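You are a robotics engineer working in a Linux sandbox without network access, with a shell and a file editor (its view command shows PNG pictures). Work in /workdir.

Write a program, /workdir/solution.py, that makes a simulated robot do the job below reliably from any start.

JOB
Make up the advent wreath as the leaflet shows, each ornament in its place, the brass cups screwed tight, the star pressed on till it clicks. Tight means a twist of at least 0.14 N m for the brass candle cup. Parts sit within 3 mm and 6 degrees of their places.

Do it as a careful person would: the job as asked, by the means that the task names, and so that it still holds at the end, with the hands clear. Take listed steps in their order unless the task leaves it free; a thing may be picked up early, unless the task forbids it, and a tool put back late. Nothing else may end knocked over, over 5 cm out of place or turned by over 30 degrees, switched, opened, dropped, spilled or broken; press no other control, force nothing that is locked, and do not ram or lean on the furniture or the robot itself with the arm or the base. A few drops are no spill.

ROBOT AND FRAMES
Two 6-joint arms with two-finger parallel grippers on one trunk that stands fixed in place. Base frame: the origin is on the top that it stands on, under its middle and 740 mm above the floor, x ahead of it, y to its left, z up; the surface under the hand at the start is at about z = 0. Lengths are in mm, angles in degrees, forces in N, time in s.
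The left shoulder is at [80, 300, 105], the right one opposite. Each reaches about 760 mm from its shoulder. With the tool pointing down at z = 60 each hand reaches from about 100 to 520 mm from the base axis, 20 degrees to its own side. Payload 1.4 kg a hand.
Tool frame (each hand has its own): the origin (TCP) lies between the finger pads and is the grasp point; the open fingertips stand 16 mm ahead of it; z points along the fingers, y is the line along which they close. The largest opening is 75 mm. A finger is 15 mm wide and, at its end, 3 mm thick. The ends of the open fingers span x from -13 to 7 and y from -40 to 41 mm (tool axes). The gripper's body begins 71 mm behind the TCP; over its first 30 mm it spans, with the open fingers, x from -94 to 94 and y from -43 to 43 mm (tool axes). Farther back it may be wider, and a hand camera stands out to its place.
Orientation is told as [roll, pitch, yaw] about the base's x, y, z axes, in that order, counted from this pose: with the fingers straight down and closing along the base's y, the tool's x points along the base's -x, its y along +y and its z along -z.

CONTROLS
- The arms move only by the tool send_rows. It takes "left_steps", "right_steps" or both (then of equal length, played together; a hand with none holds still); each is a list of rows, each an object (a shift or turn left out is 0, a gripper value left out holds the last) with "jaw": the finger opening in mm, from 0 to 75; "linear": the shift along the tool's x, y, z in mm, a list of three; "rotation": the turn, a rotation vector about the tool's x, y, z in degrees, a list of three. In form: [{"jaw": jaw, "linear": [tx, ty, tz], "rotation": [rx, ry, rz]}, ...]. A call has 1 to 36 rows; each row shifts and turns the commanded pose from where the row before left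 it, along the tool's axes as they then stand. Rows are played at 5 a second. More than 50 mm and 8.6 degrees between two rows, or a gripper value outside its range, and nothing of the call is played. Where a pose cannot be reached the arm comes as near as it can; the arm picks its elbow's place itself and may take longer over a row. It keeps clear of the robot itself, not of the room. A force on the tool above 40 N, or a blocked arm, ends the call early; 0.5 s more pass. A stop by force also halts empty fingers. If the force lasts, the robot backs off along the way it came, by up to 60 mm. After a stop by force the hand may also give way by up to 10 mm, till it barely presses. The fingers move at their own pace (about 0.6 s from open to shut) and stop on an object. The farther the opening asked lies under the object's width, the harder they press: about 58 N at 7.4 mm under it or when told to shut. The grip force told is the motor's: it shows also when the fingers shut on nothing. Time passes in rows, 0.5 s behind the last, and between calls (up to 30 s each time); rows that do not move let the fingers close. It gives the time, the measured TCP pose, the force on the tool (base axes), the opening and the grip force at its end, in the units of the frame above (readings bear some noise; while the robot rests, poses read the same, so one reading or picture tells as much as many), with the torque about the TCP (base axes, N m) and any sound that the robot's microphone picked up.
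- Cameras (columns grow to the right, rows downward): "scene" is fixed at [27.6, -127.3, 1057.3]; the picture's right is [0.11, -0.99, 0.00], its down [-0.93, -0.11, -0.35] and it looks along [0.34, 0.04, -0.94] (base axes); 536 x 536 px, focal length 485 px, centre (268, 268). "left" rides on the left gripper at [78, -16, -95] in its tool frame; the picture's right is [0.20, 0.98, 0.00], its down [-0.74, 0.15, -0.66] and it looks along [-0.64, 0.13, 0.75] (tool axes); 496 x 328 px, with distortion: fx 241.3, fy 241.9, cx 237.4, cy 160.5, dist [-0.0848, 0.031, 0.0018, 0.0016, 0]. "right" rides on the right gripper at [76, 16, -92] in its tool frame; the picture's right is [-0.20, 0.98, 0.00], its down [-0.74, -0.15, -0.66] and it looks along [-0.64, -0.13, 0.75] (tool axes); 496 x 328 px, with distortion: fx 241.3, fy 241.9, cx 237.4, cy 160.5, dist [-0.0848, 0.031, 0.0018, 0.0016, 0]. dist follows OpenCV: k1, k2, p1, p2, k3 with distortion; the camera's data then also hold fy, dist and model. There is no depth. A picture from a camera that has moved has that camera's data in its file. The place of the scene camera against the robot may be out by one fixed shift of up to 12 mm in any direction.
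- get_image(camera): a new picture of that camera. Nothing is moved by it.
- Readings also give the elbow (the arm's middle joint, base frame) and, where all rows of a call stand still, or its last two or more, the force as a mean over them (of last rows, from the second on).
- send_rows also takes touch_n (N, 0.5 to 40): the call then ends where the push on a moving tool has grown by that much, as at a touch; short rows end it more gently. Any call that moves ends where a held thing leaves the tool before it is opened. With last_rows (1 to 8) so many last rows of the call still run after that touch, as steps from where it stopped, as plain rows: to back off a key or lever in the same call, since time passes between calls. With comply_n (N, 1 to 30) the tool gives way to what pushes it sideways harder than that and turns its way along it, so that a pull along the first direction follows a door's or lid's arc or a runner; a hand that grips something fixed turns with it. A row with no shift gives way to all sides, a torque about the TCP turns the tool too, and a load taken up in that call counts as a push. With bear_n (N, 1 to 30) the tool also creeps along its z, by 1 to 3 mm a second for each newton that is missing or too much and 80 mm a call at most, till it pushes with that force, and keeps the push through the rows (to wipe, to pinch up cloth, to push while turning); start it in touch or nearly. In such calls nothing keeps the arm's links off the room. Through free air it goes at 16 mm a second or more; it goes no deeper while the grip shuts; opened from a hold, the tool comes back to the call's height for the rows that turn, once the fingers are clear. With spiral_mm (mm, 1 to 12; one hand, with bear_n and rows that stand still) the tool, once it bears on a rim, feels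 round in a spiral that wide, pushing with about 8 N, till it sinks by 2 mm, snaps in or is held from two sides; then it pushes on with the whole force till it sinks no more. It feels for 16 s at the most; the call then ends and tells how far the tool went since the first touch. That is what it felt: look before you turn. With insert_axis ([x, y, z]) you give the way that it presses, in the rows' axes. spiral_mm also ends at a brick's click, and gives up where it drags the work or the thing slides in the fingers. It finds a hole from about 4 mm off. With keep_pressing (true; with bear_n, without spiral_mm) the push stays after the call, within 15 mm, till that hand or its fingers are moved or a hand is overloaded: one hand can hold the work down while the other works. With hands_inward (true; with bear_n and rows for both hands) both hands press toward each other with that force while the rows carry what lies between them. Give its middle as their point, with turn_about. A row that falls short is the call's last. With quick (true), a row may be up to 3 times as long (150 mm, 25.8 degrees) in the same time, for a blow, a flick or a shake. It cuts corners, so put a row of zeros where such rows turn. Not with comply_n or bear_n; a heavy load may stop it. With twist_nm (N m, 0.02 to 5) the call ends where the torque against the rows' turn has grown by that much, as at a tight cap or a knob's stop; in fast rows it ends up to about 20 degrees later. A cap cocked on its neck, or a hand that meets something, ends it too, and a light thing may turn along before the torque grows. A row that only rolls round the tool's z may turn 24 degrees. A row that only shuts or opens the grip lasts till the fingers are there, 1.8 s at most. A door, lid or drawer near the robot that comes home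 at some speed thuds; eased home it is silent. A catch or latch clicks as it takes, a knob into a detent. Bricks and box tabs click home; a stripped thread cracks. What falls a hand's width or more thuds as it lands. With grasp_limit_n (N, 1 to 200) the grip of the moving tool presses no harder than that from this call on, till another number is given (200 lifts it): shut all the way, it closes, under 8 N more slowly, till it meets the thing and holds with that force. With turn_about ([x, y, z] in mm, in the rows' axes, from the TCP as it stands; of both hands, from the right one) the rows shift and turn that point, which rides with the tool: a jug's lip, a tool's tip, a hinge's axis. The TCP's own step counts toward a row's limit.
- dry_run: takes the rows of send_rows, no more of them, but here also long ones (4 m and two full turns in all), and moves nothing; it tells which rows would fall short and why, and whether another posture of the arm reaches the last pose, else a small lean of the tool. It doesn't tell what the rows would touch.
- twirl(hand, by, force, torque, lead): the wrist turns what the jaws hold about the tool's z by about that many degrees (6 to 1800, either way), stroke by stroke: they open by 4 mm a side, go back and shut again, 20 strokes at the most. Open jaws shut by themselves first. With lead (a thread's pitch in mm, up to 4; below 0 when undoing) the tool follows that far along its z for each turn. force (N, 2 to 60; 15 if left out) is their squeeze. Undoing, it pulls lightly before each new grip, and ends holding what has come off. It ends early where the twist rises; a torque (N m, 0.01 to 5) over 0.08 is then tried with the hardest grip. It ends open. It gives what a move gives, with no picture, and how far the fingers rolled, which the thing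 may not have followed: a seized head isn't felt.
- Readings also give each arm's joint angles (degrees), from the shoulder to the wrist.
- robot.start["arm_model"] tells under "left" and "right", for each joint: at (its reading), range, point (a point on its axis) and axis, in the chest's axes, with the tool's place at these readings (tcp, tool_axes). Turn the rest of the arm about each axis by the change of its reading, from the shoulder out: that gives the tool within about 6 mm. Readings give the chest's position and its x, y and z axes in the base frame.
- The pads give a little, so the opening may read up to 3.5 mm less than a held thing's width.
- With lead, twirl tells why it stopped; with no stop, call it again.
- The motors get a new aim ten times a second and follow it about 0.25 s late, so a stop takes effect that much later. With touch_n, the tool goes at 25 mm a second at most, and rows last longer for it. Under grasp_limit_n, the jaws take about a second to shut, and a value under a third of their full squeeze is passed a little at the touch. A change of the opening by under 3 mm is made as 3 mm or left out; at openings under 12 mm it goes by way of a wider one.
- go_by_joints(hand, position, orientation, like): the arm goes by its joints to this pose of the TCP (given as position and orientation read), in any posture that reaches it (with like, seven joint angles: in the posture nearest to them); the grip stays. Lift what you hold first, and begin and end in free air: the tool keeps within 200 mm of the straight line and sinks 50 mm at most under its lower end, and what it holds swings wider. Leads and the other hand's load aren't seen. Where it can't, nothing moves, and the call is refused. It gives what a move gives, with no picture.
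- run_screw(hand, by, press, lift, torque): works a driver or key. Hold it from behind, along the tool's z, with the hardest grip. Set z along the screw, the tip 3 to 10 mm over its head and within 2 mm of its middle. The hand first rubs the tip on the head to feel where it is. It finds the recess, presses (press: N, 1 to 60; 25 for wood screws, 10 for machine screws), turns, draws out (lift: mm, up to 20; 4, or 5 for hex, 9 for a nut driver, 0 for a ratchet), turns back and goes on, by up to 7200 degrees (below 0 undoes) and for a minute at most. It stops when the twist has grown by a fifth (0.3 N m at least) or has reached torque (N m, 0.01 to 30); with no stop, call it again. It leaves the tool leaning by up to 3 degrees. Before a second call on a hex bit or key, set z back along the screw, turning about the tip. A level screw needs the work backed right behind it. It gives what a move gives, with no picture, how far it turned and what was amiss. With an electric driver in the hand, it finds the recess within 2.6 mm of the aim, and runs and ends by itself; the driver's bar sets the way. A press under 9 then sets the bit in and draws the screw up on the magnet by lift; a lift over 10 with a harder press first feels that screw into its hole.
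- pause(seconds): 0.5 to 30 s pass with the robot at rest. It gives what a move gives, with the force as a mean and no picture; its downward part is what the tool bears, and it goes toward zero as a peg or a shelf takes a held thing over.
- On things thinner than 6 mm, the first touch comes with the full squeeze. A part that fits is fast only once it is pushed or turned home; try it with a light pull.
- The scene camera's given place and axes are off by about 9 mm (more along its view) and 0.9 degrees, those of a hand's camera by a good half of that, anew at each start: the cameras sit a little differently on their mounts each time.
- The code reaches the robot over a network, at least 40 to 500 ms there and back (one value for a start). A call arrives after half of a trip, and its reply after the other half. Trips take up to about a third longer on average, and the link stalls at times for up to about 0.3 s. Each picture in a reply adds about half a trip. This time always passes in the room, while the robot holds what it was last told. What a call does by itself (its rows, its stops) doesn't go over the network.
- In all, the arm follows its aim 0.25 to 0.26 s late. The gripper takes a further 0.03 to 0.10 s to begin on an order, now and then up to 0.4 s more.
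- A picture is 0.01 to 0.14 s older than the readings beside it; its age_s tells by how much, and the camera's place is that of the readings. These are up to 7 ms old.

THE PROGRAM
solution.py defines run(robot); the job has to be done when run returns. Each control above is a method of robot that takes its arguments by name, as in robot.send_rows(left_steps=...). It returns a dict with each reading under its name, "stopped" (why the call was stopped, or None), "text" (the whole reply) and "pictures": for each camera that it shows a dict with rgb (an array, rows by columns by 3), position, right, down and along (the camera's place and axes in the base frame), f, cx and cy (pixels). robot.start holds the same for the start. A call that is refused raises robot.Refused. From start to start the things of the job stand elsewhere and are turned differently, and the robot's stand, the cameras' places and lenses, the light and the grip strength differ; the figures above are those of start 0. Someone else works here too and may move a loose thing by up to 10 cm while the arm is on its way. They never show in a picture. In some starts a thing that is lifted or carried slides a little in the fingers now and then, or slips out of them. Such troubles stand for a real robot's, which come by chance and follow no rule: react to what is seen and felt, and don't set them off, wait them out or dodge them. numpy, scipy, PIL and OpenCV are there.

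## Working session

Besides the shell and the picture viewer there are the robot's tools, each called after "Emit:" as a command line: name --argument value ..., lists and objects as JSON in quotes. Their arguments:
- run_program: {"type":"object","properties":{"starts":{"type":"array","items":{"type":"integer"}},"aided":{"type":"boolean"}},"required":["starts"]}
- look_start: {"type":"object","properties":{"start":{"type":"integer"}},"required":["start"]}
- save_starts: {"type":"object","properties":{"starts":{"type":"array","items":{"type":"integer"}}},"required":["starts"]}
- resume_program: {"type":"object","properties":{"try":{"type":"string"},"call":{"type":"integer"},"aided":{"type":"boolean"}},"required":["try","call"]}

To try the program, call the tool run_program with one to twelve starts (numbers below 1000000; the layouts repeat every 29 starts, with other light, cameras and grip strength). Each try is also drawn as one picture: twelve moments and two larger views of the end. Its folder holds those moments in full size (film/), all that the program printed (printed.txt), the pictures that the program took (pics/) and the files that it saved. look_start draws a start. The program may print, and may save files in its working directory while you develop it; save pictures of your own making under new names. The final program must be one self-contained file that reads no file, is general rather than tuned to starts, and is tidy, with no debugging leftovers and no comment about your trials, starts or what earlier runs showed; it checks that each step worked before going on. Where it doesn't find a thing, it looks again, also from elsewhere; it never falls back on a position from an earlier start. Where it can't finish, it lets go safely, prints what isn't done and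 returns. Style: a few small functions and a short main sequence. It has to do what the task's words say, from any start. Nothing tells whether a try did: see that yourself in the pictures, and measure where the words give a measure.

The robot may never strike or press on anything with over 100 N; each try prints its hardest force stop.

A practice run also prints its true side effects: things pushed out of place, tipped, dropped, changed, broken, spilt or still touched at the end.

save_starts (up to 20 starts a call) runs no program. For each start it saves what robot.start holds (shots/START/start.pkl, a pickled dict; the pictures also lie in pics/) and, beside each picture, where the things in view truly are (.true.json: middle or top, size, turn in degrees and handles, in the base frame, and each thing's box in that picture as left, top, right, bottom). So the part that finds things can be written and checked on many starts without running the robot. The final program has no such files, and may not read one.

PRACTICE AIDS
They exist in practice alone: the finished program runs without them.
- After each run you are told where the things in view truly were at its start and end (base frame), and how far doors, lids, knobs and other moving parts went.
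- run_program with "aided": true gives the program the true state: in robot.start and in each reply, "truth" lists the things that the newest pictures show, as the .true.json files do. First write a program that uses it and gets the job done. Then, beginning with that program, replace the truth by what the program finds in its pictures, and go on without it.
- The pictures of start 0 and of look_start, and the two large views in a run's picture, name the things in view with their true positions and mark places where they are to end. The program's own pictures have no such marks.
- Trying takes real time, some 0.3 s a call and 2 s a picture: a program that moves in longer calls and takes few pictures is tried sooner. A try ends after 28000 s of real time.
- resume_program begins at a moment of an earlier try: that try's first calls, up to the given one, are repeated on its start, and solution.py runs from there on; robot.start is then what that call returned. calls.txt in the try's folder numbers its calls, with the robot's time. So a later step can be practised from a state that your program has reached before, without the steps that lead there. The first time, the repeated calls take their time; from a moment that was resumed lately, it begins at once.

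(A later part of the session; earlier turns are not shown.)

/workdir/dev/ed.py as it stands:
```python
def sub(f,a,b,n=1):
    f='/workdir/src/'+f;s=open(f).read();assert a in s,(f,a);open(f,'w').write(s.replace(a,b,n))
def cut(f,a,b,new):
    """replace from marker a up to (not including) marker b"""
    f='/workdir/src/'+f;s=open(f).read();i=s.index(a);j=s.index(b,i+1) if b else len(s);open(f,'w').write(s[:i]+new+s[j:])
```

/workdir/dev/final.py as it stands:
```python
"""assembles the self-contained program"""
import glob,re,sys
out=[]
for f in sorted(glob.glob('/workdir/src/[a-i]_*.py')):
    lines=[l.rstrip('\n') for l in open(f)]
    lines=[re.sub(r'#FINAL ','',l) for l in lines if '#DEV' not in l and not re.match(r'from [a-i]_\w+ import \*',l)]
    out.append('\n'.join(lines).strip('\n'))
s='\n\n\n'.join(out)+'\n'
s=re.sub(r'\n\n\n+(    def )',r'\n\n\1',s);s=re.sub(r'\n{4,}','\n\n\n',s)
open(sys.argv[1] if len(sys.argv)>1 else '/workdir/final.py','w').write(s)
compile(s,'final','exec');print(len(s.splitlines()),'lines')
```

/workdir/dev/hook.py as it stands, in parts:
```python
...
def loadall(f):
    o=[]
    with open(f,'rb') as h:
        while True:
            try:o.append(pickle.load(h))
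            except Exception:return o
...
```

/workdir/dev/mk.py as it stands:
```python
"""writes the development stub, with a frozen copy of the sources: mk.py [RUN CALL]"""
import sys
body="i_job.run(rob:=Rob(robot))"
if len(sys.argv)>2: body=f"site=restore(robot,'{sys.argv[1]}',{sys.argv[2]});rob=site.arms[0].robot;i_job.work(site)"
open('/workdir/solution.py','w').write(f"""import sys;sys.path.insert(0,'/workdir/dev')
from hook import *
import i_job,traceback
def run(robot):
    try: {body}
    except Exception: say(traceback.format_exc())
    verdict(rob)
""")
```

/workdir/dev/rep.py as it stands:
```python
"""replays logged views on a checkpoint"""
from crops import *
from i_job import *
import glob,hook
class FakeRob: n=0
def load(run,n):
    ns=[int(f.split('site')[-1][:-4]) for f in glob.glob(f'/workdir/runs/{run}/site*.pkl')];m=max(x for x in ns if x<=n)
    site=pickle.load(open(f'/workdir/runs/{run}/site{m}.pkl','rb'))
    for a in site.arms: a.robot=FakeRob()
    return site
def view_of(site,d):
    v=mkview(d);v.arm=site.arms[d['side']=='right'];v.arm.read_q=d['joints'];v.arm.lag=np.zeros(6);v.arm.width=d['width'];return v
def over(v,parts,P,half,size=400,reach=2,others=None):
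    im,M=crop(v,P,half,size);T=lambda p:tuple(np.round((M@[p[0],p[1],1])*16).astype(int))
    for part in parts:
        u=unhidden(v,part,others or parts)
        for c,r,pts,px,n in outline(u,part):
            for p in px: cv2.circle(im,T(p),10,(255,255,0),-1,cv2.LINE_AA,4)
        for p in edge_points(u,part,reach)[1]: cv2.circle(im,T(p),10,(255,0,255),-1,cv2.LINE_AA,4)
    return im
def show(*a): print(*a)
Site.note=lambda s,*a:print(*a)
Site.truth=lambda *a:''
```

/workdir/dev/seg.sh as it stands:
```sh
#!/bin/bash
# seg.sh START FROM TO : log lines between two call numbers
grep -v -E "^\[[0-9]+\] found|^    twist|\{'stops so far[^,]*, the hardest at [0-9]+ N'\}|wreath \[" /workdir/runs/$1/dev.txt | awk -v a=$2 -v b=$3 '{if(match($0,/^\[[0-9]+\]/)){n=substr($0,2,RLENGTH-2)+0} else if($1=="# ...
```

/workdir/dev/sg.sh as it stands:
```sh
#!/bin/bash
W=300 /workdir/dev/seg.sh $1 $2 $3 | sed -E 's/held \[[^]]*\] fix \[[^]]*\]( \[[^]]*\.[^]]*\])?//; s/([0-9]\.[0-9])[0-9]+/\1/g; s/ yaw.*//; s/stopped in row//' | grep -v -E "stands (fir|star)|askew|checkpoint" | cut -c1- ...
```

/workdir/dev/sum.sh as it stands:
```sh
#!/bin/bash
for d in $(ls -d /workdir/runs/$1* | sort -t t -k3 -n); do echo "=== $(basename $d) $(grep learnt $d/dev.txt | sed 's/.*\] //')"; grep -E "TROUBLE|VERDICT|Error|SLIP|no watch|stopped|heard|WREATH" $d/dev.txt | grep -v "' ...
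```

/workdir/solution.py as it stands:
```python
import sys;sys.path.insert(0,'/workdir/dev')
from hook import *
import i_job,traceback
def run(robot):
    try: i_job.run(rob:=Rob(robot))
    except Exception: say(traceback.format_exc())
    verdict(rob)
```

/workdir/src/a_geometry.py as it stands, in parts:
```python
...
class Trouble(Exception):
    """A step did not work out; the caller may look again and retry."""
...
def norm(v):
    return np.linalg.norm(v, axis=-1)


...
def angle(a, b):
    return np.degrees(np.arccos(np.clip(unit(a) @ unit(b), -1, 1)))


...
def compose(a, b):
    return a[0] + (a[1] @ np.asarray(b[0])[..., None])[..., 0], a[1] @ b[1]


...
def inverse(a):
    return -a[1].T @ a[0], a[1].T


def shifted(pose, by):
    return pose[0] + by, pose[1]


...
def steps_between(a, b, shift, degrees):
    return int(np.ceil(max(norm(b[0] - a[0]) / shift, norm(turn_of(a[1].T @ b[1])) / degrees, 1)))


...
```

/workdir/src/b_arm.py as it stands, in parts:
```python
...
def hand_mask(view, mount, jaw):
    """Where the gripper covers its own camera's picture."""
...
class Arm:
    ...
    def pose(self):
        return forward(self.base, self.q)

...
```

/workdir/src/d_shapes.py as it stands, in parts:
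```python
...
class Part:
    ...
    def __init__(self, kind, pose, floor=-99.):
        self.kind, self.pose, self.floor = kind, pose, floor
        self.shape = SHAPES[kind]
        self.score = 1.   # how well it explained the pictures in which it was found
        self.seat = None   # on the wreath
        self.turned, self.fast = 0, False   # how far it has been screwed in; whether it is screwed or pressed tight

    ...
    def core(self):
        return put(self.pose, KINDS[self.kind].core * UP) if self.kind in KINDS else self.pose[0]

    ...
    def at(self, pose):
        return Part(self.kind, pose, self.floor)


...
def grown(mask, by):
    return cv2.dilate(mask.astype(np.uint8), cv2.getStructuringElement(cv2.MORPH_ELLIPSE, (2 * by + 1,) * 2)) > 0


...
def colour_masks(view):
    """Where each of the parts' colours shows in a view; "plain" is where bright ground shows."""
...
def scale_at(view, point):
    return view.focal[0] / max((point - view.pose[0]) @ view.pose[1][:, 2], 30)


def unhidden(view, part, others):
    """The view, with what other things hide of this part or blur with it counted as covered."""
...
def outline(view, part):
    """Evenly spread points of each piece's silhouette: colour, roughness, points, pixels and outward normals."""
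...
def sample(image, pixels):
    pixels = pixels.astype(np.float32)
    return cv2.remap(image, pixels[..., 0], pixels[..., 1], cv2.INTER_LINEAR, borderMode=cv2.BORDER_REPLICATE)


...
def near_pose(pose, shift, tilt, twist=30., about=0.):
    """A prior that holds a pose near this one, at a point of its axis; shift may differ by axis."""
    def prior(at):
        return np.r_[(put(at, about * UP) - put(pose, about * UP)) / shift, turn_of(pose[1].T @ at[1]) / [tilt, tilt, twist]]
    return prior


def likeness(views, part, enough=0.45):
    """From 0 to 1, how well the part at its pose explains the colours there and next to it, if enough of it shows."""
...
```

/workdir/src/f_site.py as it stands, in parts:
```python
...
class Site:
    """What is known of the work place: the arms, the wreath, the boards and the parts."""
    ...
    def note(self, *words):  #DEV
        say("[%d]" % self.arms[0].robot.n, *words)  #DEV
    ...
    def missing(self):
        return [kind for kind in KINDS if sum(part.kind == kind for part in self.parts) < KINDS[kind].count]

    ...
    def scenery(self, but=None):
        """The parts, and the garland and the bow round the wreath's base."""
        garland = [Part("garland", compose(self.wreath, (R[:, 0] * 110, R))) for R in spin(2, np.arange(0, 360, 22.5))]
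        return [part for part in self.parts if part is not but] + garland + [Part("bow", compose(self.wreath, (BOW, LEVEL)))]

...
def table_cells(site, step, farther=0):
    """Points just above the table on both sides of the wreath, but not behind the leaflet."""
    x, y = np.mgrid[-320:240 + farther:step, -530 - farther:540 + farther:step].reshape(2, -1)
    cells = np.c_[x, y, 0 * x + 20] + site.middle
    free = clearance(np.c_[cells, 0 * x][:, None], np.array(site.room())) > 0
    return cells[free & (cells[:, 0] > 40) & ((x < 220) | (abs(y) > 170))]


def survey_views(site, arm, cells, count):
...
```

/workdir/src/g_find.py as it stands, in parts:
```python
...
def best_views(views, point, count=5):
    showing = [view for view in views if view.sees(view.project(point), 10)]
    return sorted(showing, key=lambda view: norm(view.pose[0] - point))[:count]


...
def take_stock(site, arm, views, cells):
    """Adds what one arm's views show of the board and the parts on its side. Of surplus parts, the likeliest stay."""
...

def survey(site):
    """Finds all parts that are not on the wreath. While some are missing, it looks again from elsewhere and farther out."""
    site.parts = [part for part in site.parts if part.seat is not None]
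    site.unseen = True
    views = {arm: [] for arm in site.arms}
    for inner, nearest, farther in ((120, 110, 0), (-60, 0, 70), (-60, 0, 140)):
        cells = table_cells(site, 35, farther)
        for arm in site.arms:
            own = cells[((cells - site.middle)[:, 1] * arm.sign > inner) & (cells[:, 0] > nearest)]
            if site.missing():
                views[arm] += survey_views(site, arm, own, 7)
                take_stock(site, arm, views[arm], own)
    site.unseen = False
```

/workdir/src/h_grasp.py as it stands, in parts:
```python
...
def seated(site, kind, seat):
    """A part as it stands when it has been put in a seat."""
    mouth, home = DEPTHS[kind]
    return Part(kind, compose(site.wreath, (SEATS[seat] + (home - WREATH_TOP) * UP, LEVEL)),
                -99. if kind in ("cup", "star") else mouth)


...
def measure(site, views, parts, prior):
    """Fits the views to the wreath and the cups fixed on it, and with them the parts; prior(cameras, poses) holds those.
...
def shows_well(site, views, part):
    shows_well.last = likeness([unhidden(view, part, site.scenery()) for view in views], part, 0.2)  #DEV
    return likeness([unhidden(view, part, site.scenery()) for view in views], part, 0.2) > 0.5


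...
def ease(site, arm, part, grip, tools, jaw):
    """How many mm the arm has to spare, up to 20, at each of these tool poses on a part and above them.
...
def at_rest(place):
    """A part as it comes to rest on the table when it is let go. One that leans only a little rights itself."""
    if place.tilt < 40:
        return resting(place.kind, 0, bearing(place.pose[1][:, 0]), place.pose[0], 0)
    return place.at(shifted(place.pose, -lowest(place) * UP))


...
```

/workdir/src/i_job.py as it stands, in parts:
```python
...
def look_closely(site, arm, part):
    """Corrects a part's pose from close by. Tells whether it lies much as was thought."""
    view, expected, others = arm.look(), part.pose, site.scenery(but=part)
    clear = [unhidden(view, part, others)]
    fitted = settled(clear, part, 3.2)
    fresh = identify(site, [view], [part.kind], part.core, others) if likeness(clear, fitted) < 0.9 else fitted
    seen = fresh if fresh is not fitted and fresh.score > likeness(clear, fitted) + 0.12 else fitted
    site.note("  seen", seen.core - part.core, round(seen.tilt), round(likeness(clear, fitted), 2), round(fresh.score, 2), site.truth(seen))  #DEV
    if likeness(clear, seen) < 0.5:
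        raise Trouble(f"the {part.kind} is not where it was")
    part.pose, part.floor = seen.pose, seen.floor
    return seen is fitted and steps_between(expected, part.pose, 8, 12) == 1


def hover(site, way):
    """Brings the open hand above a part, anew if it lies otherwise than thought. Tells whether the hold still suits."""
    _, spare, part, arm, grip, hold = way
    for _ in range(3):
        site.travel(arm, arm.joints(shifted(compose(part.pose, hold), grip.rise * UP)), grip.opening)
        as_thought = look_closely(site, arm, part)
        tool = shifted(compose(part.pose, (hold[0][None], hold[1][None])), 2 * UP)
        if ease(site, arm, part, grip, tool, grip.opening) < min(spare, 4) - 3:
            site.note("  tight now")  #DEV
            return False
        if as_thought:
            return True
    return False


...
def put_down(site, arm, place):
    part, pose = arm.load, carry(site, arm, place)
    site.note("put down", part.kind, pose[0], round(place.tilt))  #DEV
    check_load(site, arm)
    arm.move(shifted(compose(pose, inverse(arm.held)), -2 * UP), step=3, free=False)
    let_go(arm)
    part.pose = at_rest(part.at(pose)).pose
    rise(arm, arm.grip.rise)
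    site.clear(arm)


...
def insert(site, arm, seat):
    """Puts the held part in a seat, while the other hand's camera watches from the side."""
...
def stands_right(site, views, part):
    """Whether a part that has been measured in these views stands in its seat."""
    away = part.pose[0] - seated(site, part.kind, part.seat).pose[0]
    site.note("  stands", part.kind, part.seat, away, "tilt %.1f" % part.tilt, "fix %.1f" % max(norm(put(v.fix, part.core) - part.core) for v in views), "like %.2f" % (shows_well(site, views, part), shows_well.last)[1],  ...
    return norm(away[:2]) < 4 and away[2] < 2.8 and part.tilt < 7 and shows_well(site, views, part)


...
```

```bash
cd /workdir/dev; python - <<'E'
import re,glob,collections,numpy as np
R=collections.defaultdict(list)
for f in glob.glob('/workdir/runs/03[347]_*/dev.txt'):
    k=None
    for l in open(f):
        if m:=re.search(r'\] take (\w+)',l): k=m[1]
        m=re.search(r'seen \[\s*(\S+)\s+(\S+)\s+(\S+)\s*\] (\d+) (\S+) (\S+)',l)
        if m:
            a,b=float(m[5]),float(m[6]);R[k].append(a)
            if a<0.9 and b>a+0.12 or a<0.55: print(f.split('/')[-2],k,l.strip()[:125])
for k,v in R.items(): print(k,len(v),np.percentile(v,[0,5,25,50,100]).round(2))
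E
```

```text
037_start119 cone [686]   seen [ 0.03  0.46 -2.74] 75 0.65 0.82 | err [-0.  7.  2.] tilt 0 foot 8.0 yaw -91.0
037_start119 cone [689]   seen [-0.57  0.8  20.68] 0 0.4 0.59 | err [-2.  1. 18.] tilt 0 foot 8.0 yaw -91.0
037_start119 cone [691]   seen [ -2.19  -2.39 -20.68] 75 0.41 0.83 | err [-3.  5.  2.] tilt 0 foot 8.0 yaw -91.0
037_start119 cone [693]   seen [ 1.64  2.29 20.64] 0 0.33 0.6 | err [-2.  1. 18.] tilt 0 foot 8.0 yaw -91.0
037_start119 cone [696]   seen [ -1.25  -2.11 -20.72] 73 0.53 0.87 | err [1. 3. 2.] tilt 0 foot 8.0 yaw -91.0
037_start119 cone [698]   seen [ 2.04 -3.96 20.54] 0 0.3 0.72 | err [-1. -5. 18.] tilt 0 foot 8.0 yaw -91.0
037_start119 cone [700]   seen [ -1.82   4.19 -20.52] 55 0.33 0.85 | err [0. 3. 0.] tilt 0 foot 8.0 yaw -91.0
037_start119 cone [703]   seen [ 0.91 -0.3   0.34] 55 0.46 0.57 | err [1. 3. 1.] tilt 0 foot 8.0 yaw -91.0
034_start15 star [553]   seen [0. 0. 0.] 97 0.0 0.0 | err [ 41. -39.   0.] tilt 97 foot -3.0 yaw -150.0
033_start19 cup [178]   seen [ 0. -0.  0.] 0 0.0 0.0 | err [-44.  89.   1.] tilt 0 foot 0.0 yaw -180.0
034_start81 cup [352]   seen [ 0. -0. -0.] 0 0.0 0.0 | err [32. 55.  2.] tilt 0 foot 0.0 yaw 21.0
037_start123 candle [786]   seen [  1.54  -2.34 -17.16] 0 0.74 0.92 | err [ 2. -2. -0.] tilt 0 foot 8.0 yaw -90.0
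034_start28 cup [76]   seen [ 0. -0.  0.] 0 0.0 0.0 | err [ 66. -67.   0.] tilt 0 foot 0.0 yaw -28.0
033_start24 cup [187]   seen [ 0. -0.  0.] 0 0.0 0.0 | err [-45.  80.  -0.] tilt 0 foot 0.0 yaw -140.0
034_start24 fir [545]   seen [ 0.64 -3.05  0.66] 0 0.47 0.52 | err [ 6. 23. 47.] tilt 103 foot -20.0 yaw -1.0
034_start24 fir [694]   seen [  4.87 -23.53  -4.7 ] 101 0.36 0.91 | err [-5.  2.  0.] tilt 103 foot -20.0 yaw -1.0
034_start24 fir [839]   seen [-0.89  0.14 -0.51] 0 0.52 0.59 | err [ 2. 26. 43.] tilt 103 foot -20.0 yaw -1.0
034_start24 fir [844]   seen [ 0.27 -1.29 -0.59] 0 0.52 0.55 | err [ 3. 26. 42.] tilt 103 foot -20.0 yaw -1.0
034_start24 fir [919]   seen [  7.08  -5.54 -35.97] 111 0.12 0.7 | err [10. 28. -1.] tilt 103 foot -20.0 yaw -1.0
034_start69 star [449]   seen [0. 0. 0.] 91 0.0 0.0 | err [87. 27.  2.] tilt 97 foot -3.0 yaw -82.0
034_start69 star [535]   seen [-2.    0.47 -0.11] 102 0.71 0.98 | err [ 1. -2. -0.] tilt 97 foot -3.0 yaw -102.0
034_start26 cup [517]   seen [ 0. -0.  0.] 0 0.0 0.0 | err [ 37. -49.   0.] tilt 0 foot 0.0 yaw -77.0
034_start58 cup [265]   seen [-0. -0.  0.] 0 0.0 0.0 | err [  7. -51.  -0.] tilt 0 foot 0.0 yaw 118.0
cup 155 [0.   0.98 0.99 1.   1.  ]
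fir 51 [0.12 0.5  0.88 0.91 1.  ]
star 64 [0.   0.71 0.98 0.99 1.  ]
blue 37 [0.86 0.87 0.89 0.9  0.93]
cone 49 [0.3  0.36 0.73 0.76 0.88]
rose 35 [0.82 0.83 0.84 0.86 0.91]
gold 39 [0.88 0.94 0.95 0.97 1.  ]
candle 152 [0.74 0.9  0.92 0.93 0.96]
```

```bash
cd /workdir/dev; cat > co1.py <<'E'
from rep import *
import re
Site.note=lambda s,*a:None
def collar(view,part):
    g=[sample(colour_masks(view)["green"].view(np.uint8),(px-n*2*scale_at(view,part.core))[None])[0] for c,_,_,px,n in outline(view,part) if c=="green"]
    return (len(g[0]),round(float(g[0].mean()),2)) if g else (0,1)
for run in sys.argv[1:]:
    V={d['n']:d for d in loadall(f'/workdir/runs/{run}/views.pkl')};kind=None;out=[]
    for l in open(f'/workdir/runs/{run}/dev.txt'):
        if m:=re.match(r'\[(\d+)\] insert (\w+) (\d) (\w+).*watched (\w+)',l): kind,seat,side,w=m[2],int(m[3]),m[4],m[5]=='True';cnt=0;n0=int(m[1])
        if (m:=re.match(r'\[(\d+)\]   obs \[([^]]*)\]',l)) and kind in('blue','gold','rose','cone') and w:
            cnt+=1
            if cnt not in(1,2,4,6): continue
            n=int(m[1]);site=load(run,n0);site.parts=[p for p in site.parts if p.kind!=kind];part=seated(site,kind,seat);part.pose=shifted(part.pose,np.array(m[2].split(),float))
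            vs=[view_of(site,V[n-1]),view_of(site,V[n])]
            vs[1].covered=vs[1].covered|grown(hand_mask(vs[1],compose(inverse(V[n-1]['tool']),vs[1].pose),V[n-1]['width']),2)
            pr=near_pose(part.pose,0.5,1.5);measure(site,vs,[part],lambda c,p:pr(p[0]))
            r=[collar(unhidden(v,part,site.scenery()),part) for v in vs]
            if min(x[1] for x in r)<0.75: out.append((kind,n,r))
    print(run,out,flush=True)
E
(OMP_NUM_THREADS=1 python co1.py 037_start116 037_start117 037_start118 037_start119 037_start120 037_start104 & OMP_NUM_THREADS=1 python co1.py 037_start121 037_start122 037_start123 037_start124 037_start125 037_start126; wait); cat ../runs/03[347]*/dev.txt | grep stands | python -c "
import sys,re,collections,numpy as np
R=collections.defaultdict(list)
for l in sys.stdin:
    m=re.search(r'stands (\w+) \d \[([^]]*)\]',l);R[m[1]].append(float(m[2].split()[2]))
for k,v in R.items(): print(k,len(v),np.sort(v)[:5],np.percentile(v,[50,99]))"
```

```text
037_start121 [('blue', 544, [(43, 0.93), (8, 0.38)]), ('blue', 548, [(41, 0.83), (7, 0.43)]), ('blue', 555, [(40, 0.7), (5, 0.4)]), ('cone', 579, [(9, 0.0), (4, 0.0)]), ('cone', 583, [(10, 0.0), (4, 0.0)]), ('cone', 591, [(10, 0.0), (5, 0.0)]), ('cone', 598, [(11, 0.0), (4, 0.0)]), ('rose', 622, [(32, 0.91), (7, 0.0)]), ('rose', 626, [(31, 0.87), (7, 0.0)]), ('rose', 634, [(32, 0.91), (5, 0.0)])]
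037_start116 [('blue', 536, [(32, 1.0), (4, 0.25)]), ('blue', 539, [(31, 1.0), (3, 0.33)]), ('cone', 568, [(20, 0.5), (4, 0.0)]), ('cone', 572, [(20, 0.1), (4, 0.0)]), ('cone', 580, [(20, 0.15), (4, 0.25)]), ('cone', 587, [(1, 0.0), (1, 0.0)]), ('rose', 607, [(30, 0.93), (2, 0.0)]), ('rose', 610, [(30, 0.93), (1, 0.0)]), ('gold', 661, [(0, 1), (2, 0.0)]), ('gold', 668, [(0, 1), (2, 0.0)])]
037_start122 [('blue', 529, [(26, 0.85), (6, 0.33)]), ('blue', 533, [(26, 0.85), (7, 0.57)]), ('blue', 540, [(26, 0.85), (8, 0.12)]), ('blue', 547, [(27, 0.81), (7, 0.29)]), ('cone', 588, [(23, 0.43), (6, 0.0)]), ('cone', 592, [(22, 0.45), (5, 0.0)]), ('cone', 599, [(24, 0.5), (6, 0.0)]), ('cone', 606, [(3, 0.0), (1, 0.0)]), ('rose', 626, [(34, 0.94), (7, 0.29)]), ('rose', 630, [(34, 0.91), (7, 0.14)]), ('rose', 637, [(34, 0.82), (7, 0.14)]), ('gold', 660, [(33, 1.0), (8, 0.25)]), ('gold', 664, [(35, 1.0), (7, 0.0)]), ('gold', 671, [(37, 1.0), (7, 0.0)]), ('gold', 678, [(18, 1.0), (2, 0.0)])]
037_start117 [('blue', 524, [(36, 1.0), (8, 0.5)]), ('blue', 528, [(36, 0.94), (7, 0.0)]), ('blue', 535, [(36, 1.0), (5, 0.4)]), ('blue', 542, [(36, 0.86), (5, 0.0)]), ('cone', 580, [(20, 0.35), (6, 0.0)]), ('cone', 584, [(20, 0.2), (5, 0.2)]), ('cone', 591, [(1, 0.0), (1, 0.0)]), ('rose', 610, [(33, 0.91), (3, 0.0)]), ('rose', 614, [(34, 0.88), (4, 0.0)]), ('rose', 621, [(32, 0.88), (6, 0.0)]), ('rose', 628, [(32, 0.94), (5, 0.0)]), ('gold', 657, [(35, 0.91), (3, 0.0)]), ('gold', 665, [(35, 0.94), (1, 0.0)]), ('gold', 672, [(18, 0.72), (3, 0.0)])]
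037_start123 [('blue', 620, [(37, 1.0), (5, 0.0)]), ('blue', 624, [(36, 1.0), (3, 0.0)]), ('blue', 631, [(36, 0.97), (7, 0.0)]), ('cone', 653, [(22, 0.68), (4, 0.0)]), ('cone', 657, [(22, 0.55), (4, 0.0)]), ('cone', 664, [(2, 0.5), (1, 0.0)]), ('rose', 701, [(15, 0.6), (3, 0.0)]), ('gold', 719, [(32, 0.94), (6, 0.67)]), ('gold', 723, [(32, 0.91), (6, 0.0)]), ('gold', 729, [(32, 0.94), (6, 0.33)]), ('gold', 736, [(33, 0.91), (6, 0.17)])]
037_start118 [('blue', 579, [(24, 0.79), (5, 0.0)]), ('blue', 582, [(26, 0.65), (5, 0.0)]), ('blue', 590, [(24, 0.79), (5, 0.0)]), ('blue', 597, [(8, 0.0), (2, 0.0)]), ('cone', 616, [(22, 0.64), (5, 0.0)]), ('cone', 620, [(22, 0.68), (5, 0.0)]), ('cone', 628, [(21, 0.43), (5, 0.0)]), ('cone', 635, [(2, 0.0), (0, 1)]), ('rose', 653, [(24, 0.75), (6, 0.0)]), ('rose', 656, [(24, 0.54), (6, 0.0)]), ('rose', 663, [(24, 0.67), (6, 0.0)]), ('rose', 670, [(7, 0.0), (2, 0.0)]), ('gold', 688, [(32, 0.94), (8, 0.0)]), ('gold', 692, [(32, 0.91), (7, 0.0)]), ('gold', 699, [(16, 0.62), (3, 0.0)])]
037_start124 [('blue', 619, [(35, 1.0), (9, 0.44)]), ('blue', 623, [(34, 1.0), (8, 0.0)]), ('blue', 630, [(33, 0.97), (9, 0.0)]), ('cone', 653, [(21, 0.67), (4, 0.0)]), ('cone', 657, [(21, 0.62), (4, 0.0)]), ('cone', 663, [(20, 0.65), (5, 0.0)]), ('rose', 685, [(31, 0.94), (6, 0.5)]), ('rose', 689, [(31, 0.94), (6, 0.0)]), ('rose', 695, [(30, 1.0), (7, 0.0)]), ('gold', 726, [(28, 1.0), (7, 0.0)]), ('gold', 729, [(30, 1.0), (7, 0.0)]), ('gold', 736, [(32, 1.0), (7, 0.0)])]
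037_start119 [('blue', 632, [(39, 1.0), (4, 0.25)]), ('blue', 639, [(39, 1.0), (4, 0.0)]), ('cone', 766, [(14, 0.0), (4, 0.0)]), ('cone', 770, [(14, 0.0), (4, 0.25)]), ('cone', 778, [(15, 0.0), (4, 0.0)]), ('cone', 784, [(16, 0.0), (4, 0.0)]), ('rose', 807, [(35, 0.89), (4, 0.0)]), ('rose', 811, [(35, 0.91), (1, 0.0)]), ('gold', 840, [(34, 0.85), (8, 0.38)]), ('gold', 844, [(35, 0.86), (6, 0.5)]), ('gold', 852, [(34, 0.85), (7, 0.0)]), ('gold', 858, [(35, 0.86), (6, 0.0)])]
037_start125 [('blue', 560, [(36, 0.94), (9, 0.33)]), ('blue', 568, [(34, 0.97), (8, 0.25)]), ('blue', 575, [(16, 0.62), (3, 0.67)]), ('cone', 594, [(23, 0.26), (4, 0.0)]), ('cone', 598, [(22, 0.14), (4, 0.0)]), ('cone', 605, [(22, 0.09), (5, 0.0)]), ('cone', 612, [(23, 0.13), (4, 0.0)]), ('rose', 652, [(12, 0.67), (2, 0.0)]), ('gold', 671, [(34, 0.91), (6, 0.17)]), ('gold', 675, [(36, 0.86), (6, 0.17)]), ('gold', 682, [(34, 0.88), (5, 0.4)]), ('gold', 689, [(18, 0.67), (2, 0.0)])]
037_start120 [('blue', 620, [(35, 0.71), (3, 0.33)]), ('cone', 643, [(21, 0.38), (4, 0.0)]), ('cone', 647, [(21, 0.62), (4, 0.25)]), ('cone', 654, [(22, 0.5), (4, 0.0)]), ('cone', 661, [(22, 0.64), (4, 0.0)]), ('rose', 698, [(31, 0.9), (6, 0.0)]), ('rose', 702, [(32, 0.91), (6, 0.17)]), ('rose', 708, [(30, 0.87), (7, 0.43)]), ('gold', 730, [(35, 1.0), (8, 0.5)]), ('gold', 734, [(34, 1.0), (7, 0.14)]), ('gold', 742, [(34, 1.0), (7, 0.29)]), ('gold', 748, [(34, 0.94), (6, 0.0)])]
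037_start126 [('blue', 615, [(34, 0.94), (7, 0.43)]), ('blue', 621, [(34, 1.0), (7, 0.29)]), ('blue', 628, [(34, 1.0), (5, 0.2)]), ('cone', 679, [(20, 0.45), (4, 0.0)]), ('cone', 683, [(21, 0.43), (4, 0.0)]), ('cone', 690, [(22, 0.36), (4, 0.0)]), ('cone', 697, [(21, 0.38), (4, 0.0)]), ('rose', 722, [(23, 0.83), (4, 0.5)]), ('rose', 726, [(23, 0.83), (4, 0.0)]), ('rose', 741, [(23, 0.83), (3, 0.0)]), ('gold', 767, [(32, 1.0), (6, 0.5)]), ('gold', 771, [(33, 0.97), (5, 0.0)]), ('gold', 777, [(34, 0.85), (5, 0.0)])]
037_start104 [('blue', 568, [(18, 0.72), (6, 0.0)]), ('blue', 571, [(19, 0.68), (4, 0.0)]), ('blue', 578, [(1, 0.0), (1, 0.0)]), ('cone', 597, [(22, 0.59), (5, 0.0)]), ('cone', 600, [(21, 0.38), (5, 0.0)]), ('rose', 626, [(33, 0.94), (6, 0.0)]), ('rose', 630, [(33, 0.88), (6, 0.0)]), ('rose', 636, [(32, 0.91), (7, 0.0)]), ('rose', 642, [(33, 0.82), (6, 0.0)]), ('gold', 670, [(34, 0.94), (7, 0.14)]), ('gold', 674, [(34, 0.97), (6, 0.0)]), ('gold', 680, [(34, 0.85), (6, 0.0)]), ('gold', 686, [(34, 0.88), (6, 0.0)])]
cup 429 [-4.66 -4.59 -4.39 -4.24 -3.58] [0.11   1.6016]
fir 81 [-2.56 -2.41 -2.16 -2.11 -2.11] [-1.08  -0.286]
star 150 [-2.42 -2.14 -2.1  -2.03 -2.01] [0.05  0.771]
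blue 72 [-1.16 -1.07 -1.03 -0.93 -0.83] [-0.495   0.2545]
cone 71 [-2.62 -2.32 -2.21 -2.13 -2.1 ] [-1.2   -0.161]
rose 68 [-1.51 -1.34 -1.3  -1.26 -1.2 ] [-0.62    0.3895]
gold 68 [-8.97 -8.09 -0.98 -0.92 -0.91] [-0.455  -0.0268]
candle 272 [-1.59 -1.58 -1.45 -1.45 -1.44] [-0.445   0.3829]
```

```bash
cd /workdir; python - <<'E'
import sys
sys.path.insert(0,'/workdir/dev')
from ed import *
sub('i_job.py','''    return norm(away[:2]) < 4 and away[2] < 2.8 and part.tilt < 7 and shows_well(site, views, part)
''','''    deepest = -8 if part.kind == "cup" else -4
    return norm(away[:2]) < 4 and deepest < away[2] < 2.8 and part.tilt < 7 and shows_well(site, views, part)
''',1)
sub('i_job.py','''    if likeness(clear, seen) < 0.5:
        raise Trouble(f"the {part.kind} is not where it was")
    part.pose, part.floor = seen.pose, seen.floor
    return seen is fitted and steps_between(expected, part.pose, 8, 12) == 1
''','''    rests_otherwise = abs(seen.tilt - part.tilt) > 25 or abs(seen.core - part.core)[2] > 7
    if rests_otherwise and part.studied:
        seen = fitted
    if likeness(clear, seen) < 0.5:
        raise Trouble(f"the {part.kind} is not where it was")
    if rests_otherwise and not part.studied:
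        study(site, arm, [part], [view])
        return False
    part.pose, part.floor = seen.pose, seen.floor
    return seen is fitted and steps_between(expected, part.pose, 8, 12) == 1
''',1)
sub('i_job.py','''        if ease(site, arm, part, grip, tool, grip.opening) < min(spare, 4) - 3:
''','''        if part not in site.parts or ease(site, arm, part, grip, tool, grip.opening) < min(spare, 4) - 3:
''',1)
sub('i_job.py','''    part.pose = at_rest(part.at(pose)).pose
''','''    part.pose, part.studied = at_rest(part.at(pose)).pose, False
''',1)
sub('d_shapes.py','''        self.seat = None   # on the wreath
''','''        self.studied = False   # whether it has had views of its own from several sides
        self.seat = None   # on the wreath
''',1)
cut('g_find.py','def survey(site):','    site.unseen = False','''def study(site, arm, doubtful, views):
    """Finds parts anew, with more views from several sides: one view can take a standing part for a lying one."""
    points, others = np.array([part.core for part in doubtful]), [part for part in site.parts if part not in doubtful]
    site.note("STUDY", [(part.kind, part.core.round(), round(part.tilt)) for part in doubtful])  #DEV
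    views += survey_views(site, arm, points, 3)
    site.parts = others.copy()
    take_stock(site, arm, views, np.vstack([points - 40, points + 40]))
    for part in site.parts:
        part.studied |= part not in others


def parallax(views, point):
    """The widest angle between two of the views that show a point best."""
    sights = [view.pose[0] - point for view in best_views(views, point)]
    return max((angle(a, b) for a, b in itertools.combinations(sights, 2)), default=0)


def survey(site):
    """Finds all parts that are not on the wreath. While some are missing, it looks again from elsewhere and farther out."""
    site.parts = [part for part in site.parts if part.seat is not None]
    site.unseen = True
    views = {arm: [] for arm in site.arms}
    for (inner, nearest, farther), arm in itertools.product(((120, 110, 0), (-60, 0, 70), (-60, 0, 140)), site.arms):
        if site.missing():
            cells, known = table_cells(site, 35, farther), site.parts.copy()
            cells = cells[((cells - site.middle)[:, 1] * arm.sign > inner) & (cells[:, 0] > nearest)]
            views[arm] += survey_views(site, arm, cells, 7)
            take_stock(site, arm, views[arm], cells)
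            if doubtful := [part for part in site.parts if part not in known and parallax(views[arm], part.core) < 20]:
                study(site, arm, doubtful, views[arm])
''')
E
sed -n '/^def study/,$p' src/g_find.py; head -12 src/g_find.py; cat dev/ed.py; grep -n "def put_in" -A22 src/i_job.py
```

```text
def study(site, arm, doubtful, views):
    """Finds parts anew, with more views from several sides: one view can take a standing part for a lying one."""
    points, others = np.array([part.core for part in doubtful]), [part for part in site.parts if part not in doubtful]
    site.note("STUDY", [(part.kind, part.core.round(), round(part.tilt)) for part in doubtful])  #DEV
    views += survey_views(site, arm, points, 3)
    site.parts = others.copy()
    take_stock(site, arm, views, np.vstack([points - 40, points + 40]))
    for part in site.parts:
        part.studied |= part not in others


def parallax(views, point):
    """The widest angle between two of the views that show a point best."""
    sights = [view.pose[0] - point for view in best_views(views, point)]
    return max((angle(a, b) for a, b in itertools.combinations(sights, 2)), default=0)


def survey(site):
    """Finds all parts that are not on the wreath. While some are missing, it looks again from elsewhere and farther out."""
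    site.parts = [part for part in site.parts if part.seat is not None]
    site.unseen = True
    views = {arm: [] for arm in site.arms}
    for (inner, nearest, farther), arm in itertools.product(((120, 110, 0), (-60, 0, 70), (-60, 0, 140)), site.arms):
        if site.missing():
            cells, known = table_cells(site, 35, farther), site.parts.copy()
            cells = cells[((cells - site.middle)[:, 1] * arm.sign > inner) & (cells[:, 0] > nearest)]
            views[arm] += survey_views(site, arm, cells, 7)
            take_stock(site, arm, views[arm], cells)
            if doubtful := [part for part in site.parts if part not in known and parallax(views[arm], part.core) < 20]:
                study(site, arm, doubtful, views[arm])
    site.unseen = False
from f_site import *
# ---------------------------------------------------------------- finding the things


def find_board(site, views, sign):
    """The board on one side of the wreath: a rectangle darker and bluer than the table."""
    x, y = np.mgrid[-190:230:2, 90:510:2]
    ground = np.stack([x, y * sign, 0 * x], -1) + site.middle + 8 * UP
    layers = []
    for view in views:
        masks, pixels = colour_masks(view), view.project(ground)
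        rgb = np.log(sample(view.rgb, pixels) * view.balance + 0.01)
def sub(f,a,b,n=1):
    f='/workdir/src/'+f;s=open(f).read();assert a in s,(f,a);open(f,'w').write(s.replace(a,b,n))
def cut(f,a,b,new):
    """replace from marker a up to (not including) marker b"""
    f='/workdir/src/'+f;s=open(f).read();i=s.index(a);j=s.index(b,i+1) if b else len(s);open(f,'w').write(s[:i]+new+s[j:])
239:def put_in(site, kind, seat):
240-    """Fetches a part, by way of a resting place if need be, and puts it in its seat."""
241-    goal = seated(site, kind, seat)
242-    for _ in range(8):
243-        for arm in [arm for arm in site.arms if arm.load]:
244-            if easiest_turn(site, arm, goal)[0] > 1:
245-                return insert(site, arm, seat)
246-            put_away(site, arm)
247-        loose = [part for part in site.parts if part.kind == kind and part.seat is None]
248-        if not loose:
249-            raise Trouble(f"no {kind} is to be found")
250-        for arm in site.arms:
251-            site.clear(arm)
252-        way, place = plan_way(site, loose, goal)
253-        if take(site, way) and place is not goal:
254-            put_down(site, way.arm, place)
255-    raise Trouble(f"the {kind} cannot be brought to its seat")
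256-
257-
258-# ---------------------------------------------------------------- making fast
259-
260-TIGHT = 0.32   # N m as read; the joints' friction is part of that
261-THREAD = 1440   # degrees from the first turn of a cup to the last, at 1 mm a turn
```

```bash
cd /workdir; C=150 dev/sg.sh 037_start122 450 500 | head -24; echo; C=150 dev/sg.sh 037_start120 245 330 | head -20;  echo; C=150 dev/sg.sh 037_start119 165 250 | head -14
```

```text
[455] take star right [ 348.3 -438.7 9.2] 0 grip 0 spare 12 lean -18
[457] seen [ 0.0 -0.6 3.2] 0 0.9 1.0 | err [ 3. -1. 5.] tilt 0 foot 8.0
[459] at [-0.3 0.1 -1.3 ] [2.7, 1.0, 2.0]
[462] held [ 1.7 -0.8 1.2] 3.3 True 0.9 7.1 | err [ 3. -2. 2.] tilt 0 foot 40.0
[464] arrived left [ 2.7 -2.2 4.5]
[465] insert star 8 right [ 28. 1. 94. 80. -15. 105.] watched True
[467] obs [ 1.2 0.5 31.1] tilt 3.3  [337, 178] like 0.3 | err [-1. 1. 2.] tilt 3 foot 153.0
[467] TROUBLE [('star', 8)] the star is not in the fingers as it should be
[477] insert star 8 right [ 61. 2. 94. 81. 17. -103.] watched True
[479] obs [-0.4 0.7 29.0] tilt 1.7  [261, 207] like 0.9 | err [-0. 1. 1.] tilt 1 foot 152.0
[483] obs [-1.0 0.8 9.5] tilt 0.8  [270, 206] like 0.9 | err [-0. 0. 1.] tilt 2 foot 132.0
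[487] obs [-0.2 0.7 13.8] tilt 1.2  [268, 208] like 0.9 | err [-0. 1. 1.] tilt 2 foot 136.0
[487] dip
[490] obs [0.3 1.5 2.5] tilt 1.6  [274, 206] like 0.7 | err [-0. 0. 1.] tilt 2 foot 124.0
[494] obs [ 0.7 1.4 -1.0] tilt 1.5  [272, 204] like 0.7 | err [ 0. 0. -1.] tilt 2 foot 122.0
[500] press left 12.6 -68.1 25.0

[247] stands cup 5 [-0.3 -0.3 -2.7] tilt 0.2 fix 0.4 like 0.9 | err [-1. -1. 1.] tilt 0 foot 34.0
[248] arrived left [-4.3 1.1 0.5]
[249] take cup left [468.6 290.0 3.1 ] 0 grip 0 spare 20 lean 12
[251] seen [ 0.7 1.2 -1.0] 0 1.0 1.0 | err [ 3. -1. 2.] tilt 0 foot 0.0
[255] at [-1.2 -0.2 -1.5] [-7.6, 0.4, 0.0]
[258] held [ 4.3 -0.0 2.1] 0.1 False 0.2 25.7 | err [11. -2. 19.] tilt 34 foot -5.0
[258] TROUBLE [('cup', 1)] the cup is not in the fingers as it should be
 # 259 left f [0.6, -0.2, -0.3] w 0.0 {'stopped': ' 1 (left hand): the held thing left the tool; the commanded pose is now the measure
[276] arrived right [-2.5 3.3 1.5]
[311] take cup left [471.6 285.5 1.7] 0 grip 0 spare 20 lean 12
[313] seen [ 0.1 0.0 -0.1] 0 0.9 1.0 | err [ 3. -1. 2.] tilt 0 foot 0.0
[315] at [ 0.3 0.8 -0.7 ] [-0.6, 0.3, 1.2]
[318] held [-1.2 0.0 -0.1] 1.1 True 0.9 25.7 | err [ 3. -1. 2.] tilt 1 foot 23.0
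[319] arrived left [ 1.8 2.5 -5. ]
[321] insert cup 1 left [-39. 23. 83. 65. 4. 17.] watched True
[323] obs [ 0.9 1.7 29.0] tilt 0.7  [212, 145] like 0.9 | err [-0. -1. 0.] tilt 1 foot 66.0
[327] obs [-1.7 1.5 5.3] tilt 0.8  [152, 143] like 1.0 | err [-0. -1. 0.] tilt 0 foot 43.0
[330] obs [-0.0 0.5 6.1] tilt 0.3  [151, 142] like 1.0 | err [-0. -0. 0.] tilt 1 foot 43.0
[330] dip

[166] stands cup 7 [ 0.5 -0.6 -1.3] tilt 0.6 fix 1.3 like 0.9 | err [ 0. -1. 3.] tilt 0 foot 34.0
[167] take cup left [288.6 223.3 8.7] 0 grip 0 spare 19 lean 18
[169] seen [ 0.4 -0.5 -0.7] 0 0.9 1.0 | err [ 0. -1. 0.] tilt 0 foot 8.0
[171] at [ 0.0 -0.2 -1.0] [-0.3, 0.8, 1.5]
 # 173 left f [0.7, 0.8, -3.5] w 8.2 {'stopped': ' 4 (left hand): the held thing left the tool; the commanded pose is now the measure
[173] TROUBLE [('cup', 5)] the left arm did not arrive:  4 (left hand): the held thing left the tool; the commanded pose is now the measured one
[227] take cup left [283.8 302.8 8.6] 0 grip 0 spare 19 lean 18
[229] seen [-0.0 1.8 -0.5] 0 1.0 1.0 | err [-0. 1. 0.] tilt 0 foot 8.0
[231] at [-0.4 0.1 -0.5 ] [0.3, 0.5, 2.5]
[234] held [-0.1 0.4 -0.9 ] 0.6 True 1.0 25.6 | err [0. 2. 1.] tilt 0 foot 37.0
[236] insert cup 5 left [-58. 37. 62. 64. -3. -11.] watched True
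[238] obs [-6.0 2.9 29.0] tilt 1.8  [67, 66] like 0.9 | err [0. 0. 0.] tilt 1 foot 66.0
[242] obs [1.4 1.7 5.1] tilt 2.5  [48, 62] like 0.9 | err [-0. 0. 0.] tilt 1 foot 42.0
[246] obs [0.2 0.5 7.6] tilt 2.6  [52, 62] like 0.9 | err [-1. 0. 1.] tilt 2 foot 45.0
```

```bash
cd /workdir; sed -i 's/TROUBLE|VERDICT/TROUBLE|STUDY|VERDICT/' dev/sum.sh; python dev/final.py; python dev/lint.py final.py; python dev/mk.py; rm -rf runs/0[12]*/views.pkl
```

```text
2150 lines
unused top []
unused methods []
unread attrs set()
long []
words ['        print("The wreath is made up.")', '        print(f"Stopped: {trouble}. Not done:", ", ".join(f"{kind} in seat {seat}" for kind, seat in undone(site)))']
longest functions [(38, 'calibrate'), (36, 'screw'), (29, 'route'), (28, 'measure'), (26, 'colour_masks'), (24, 'find_marks')]
```

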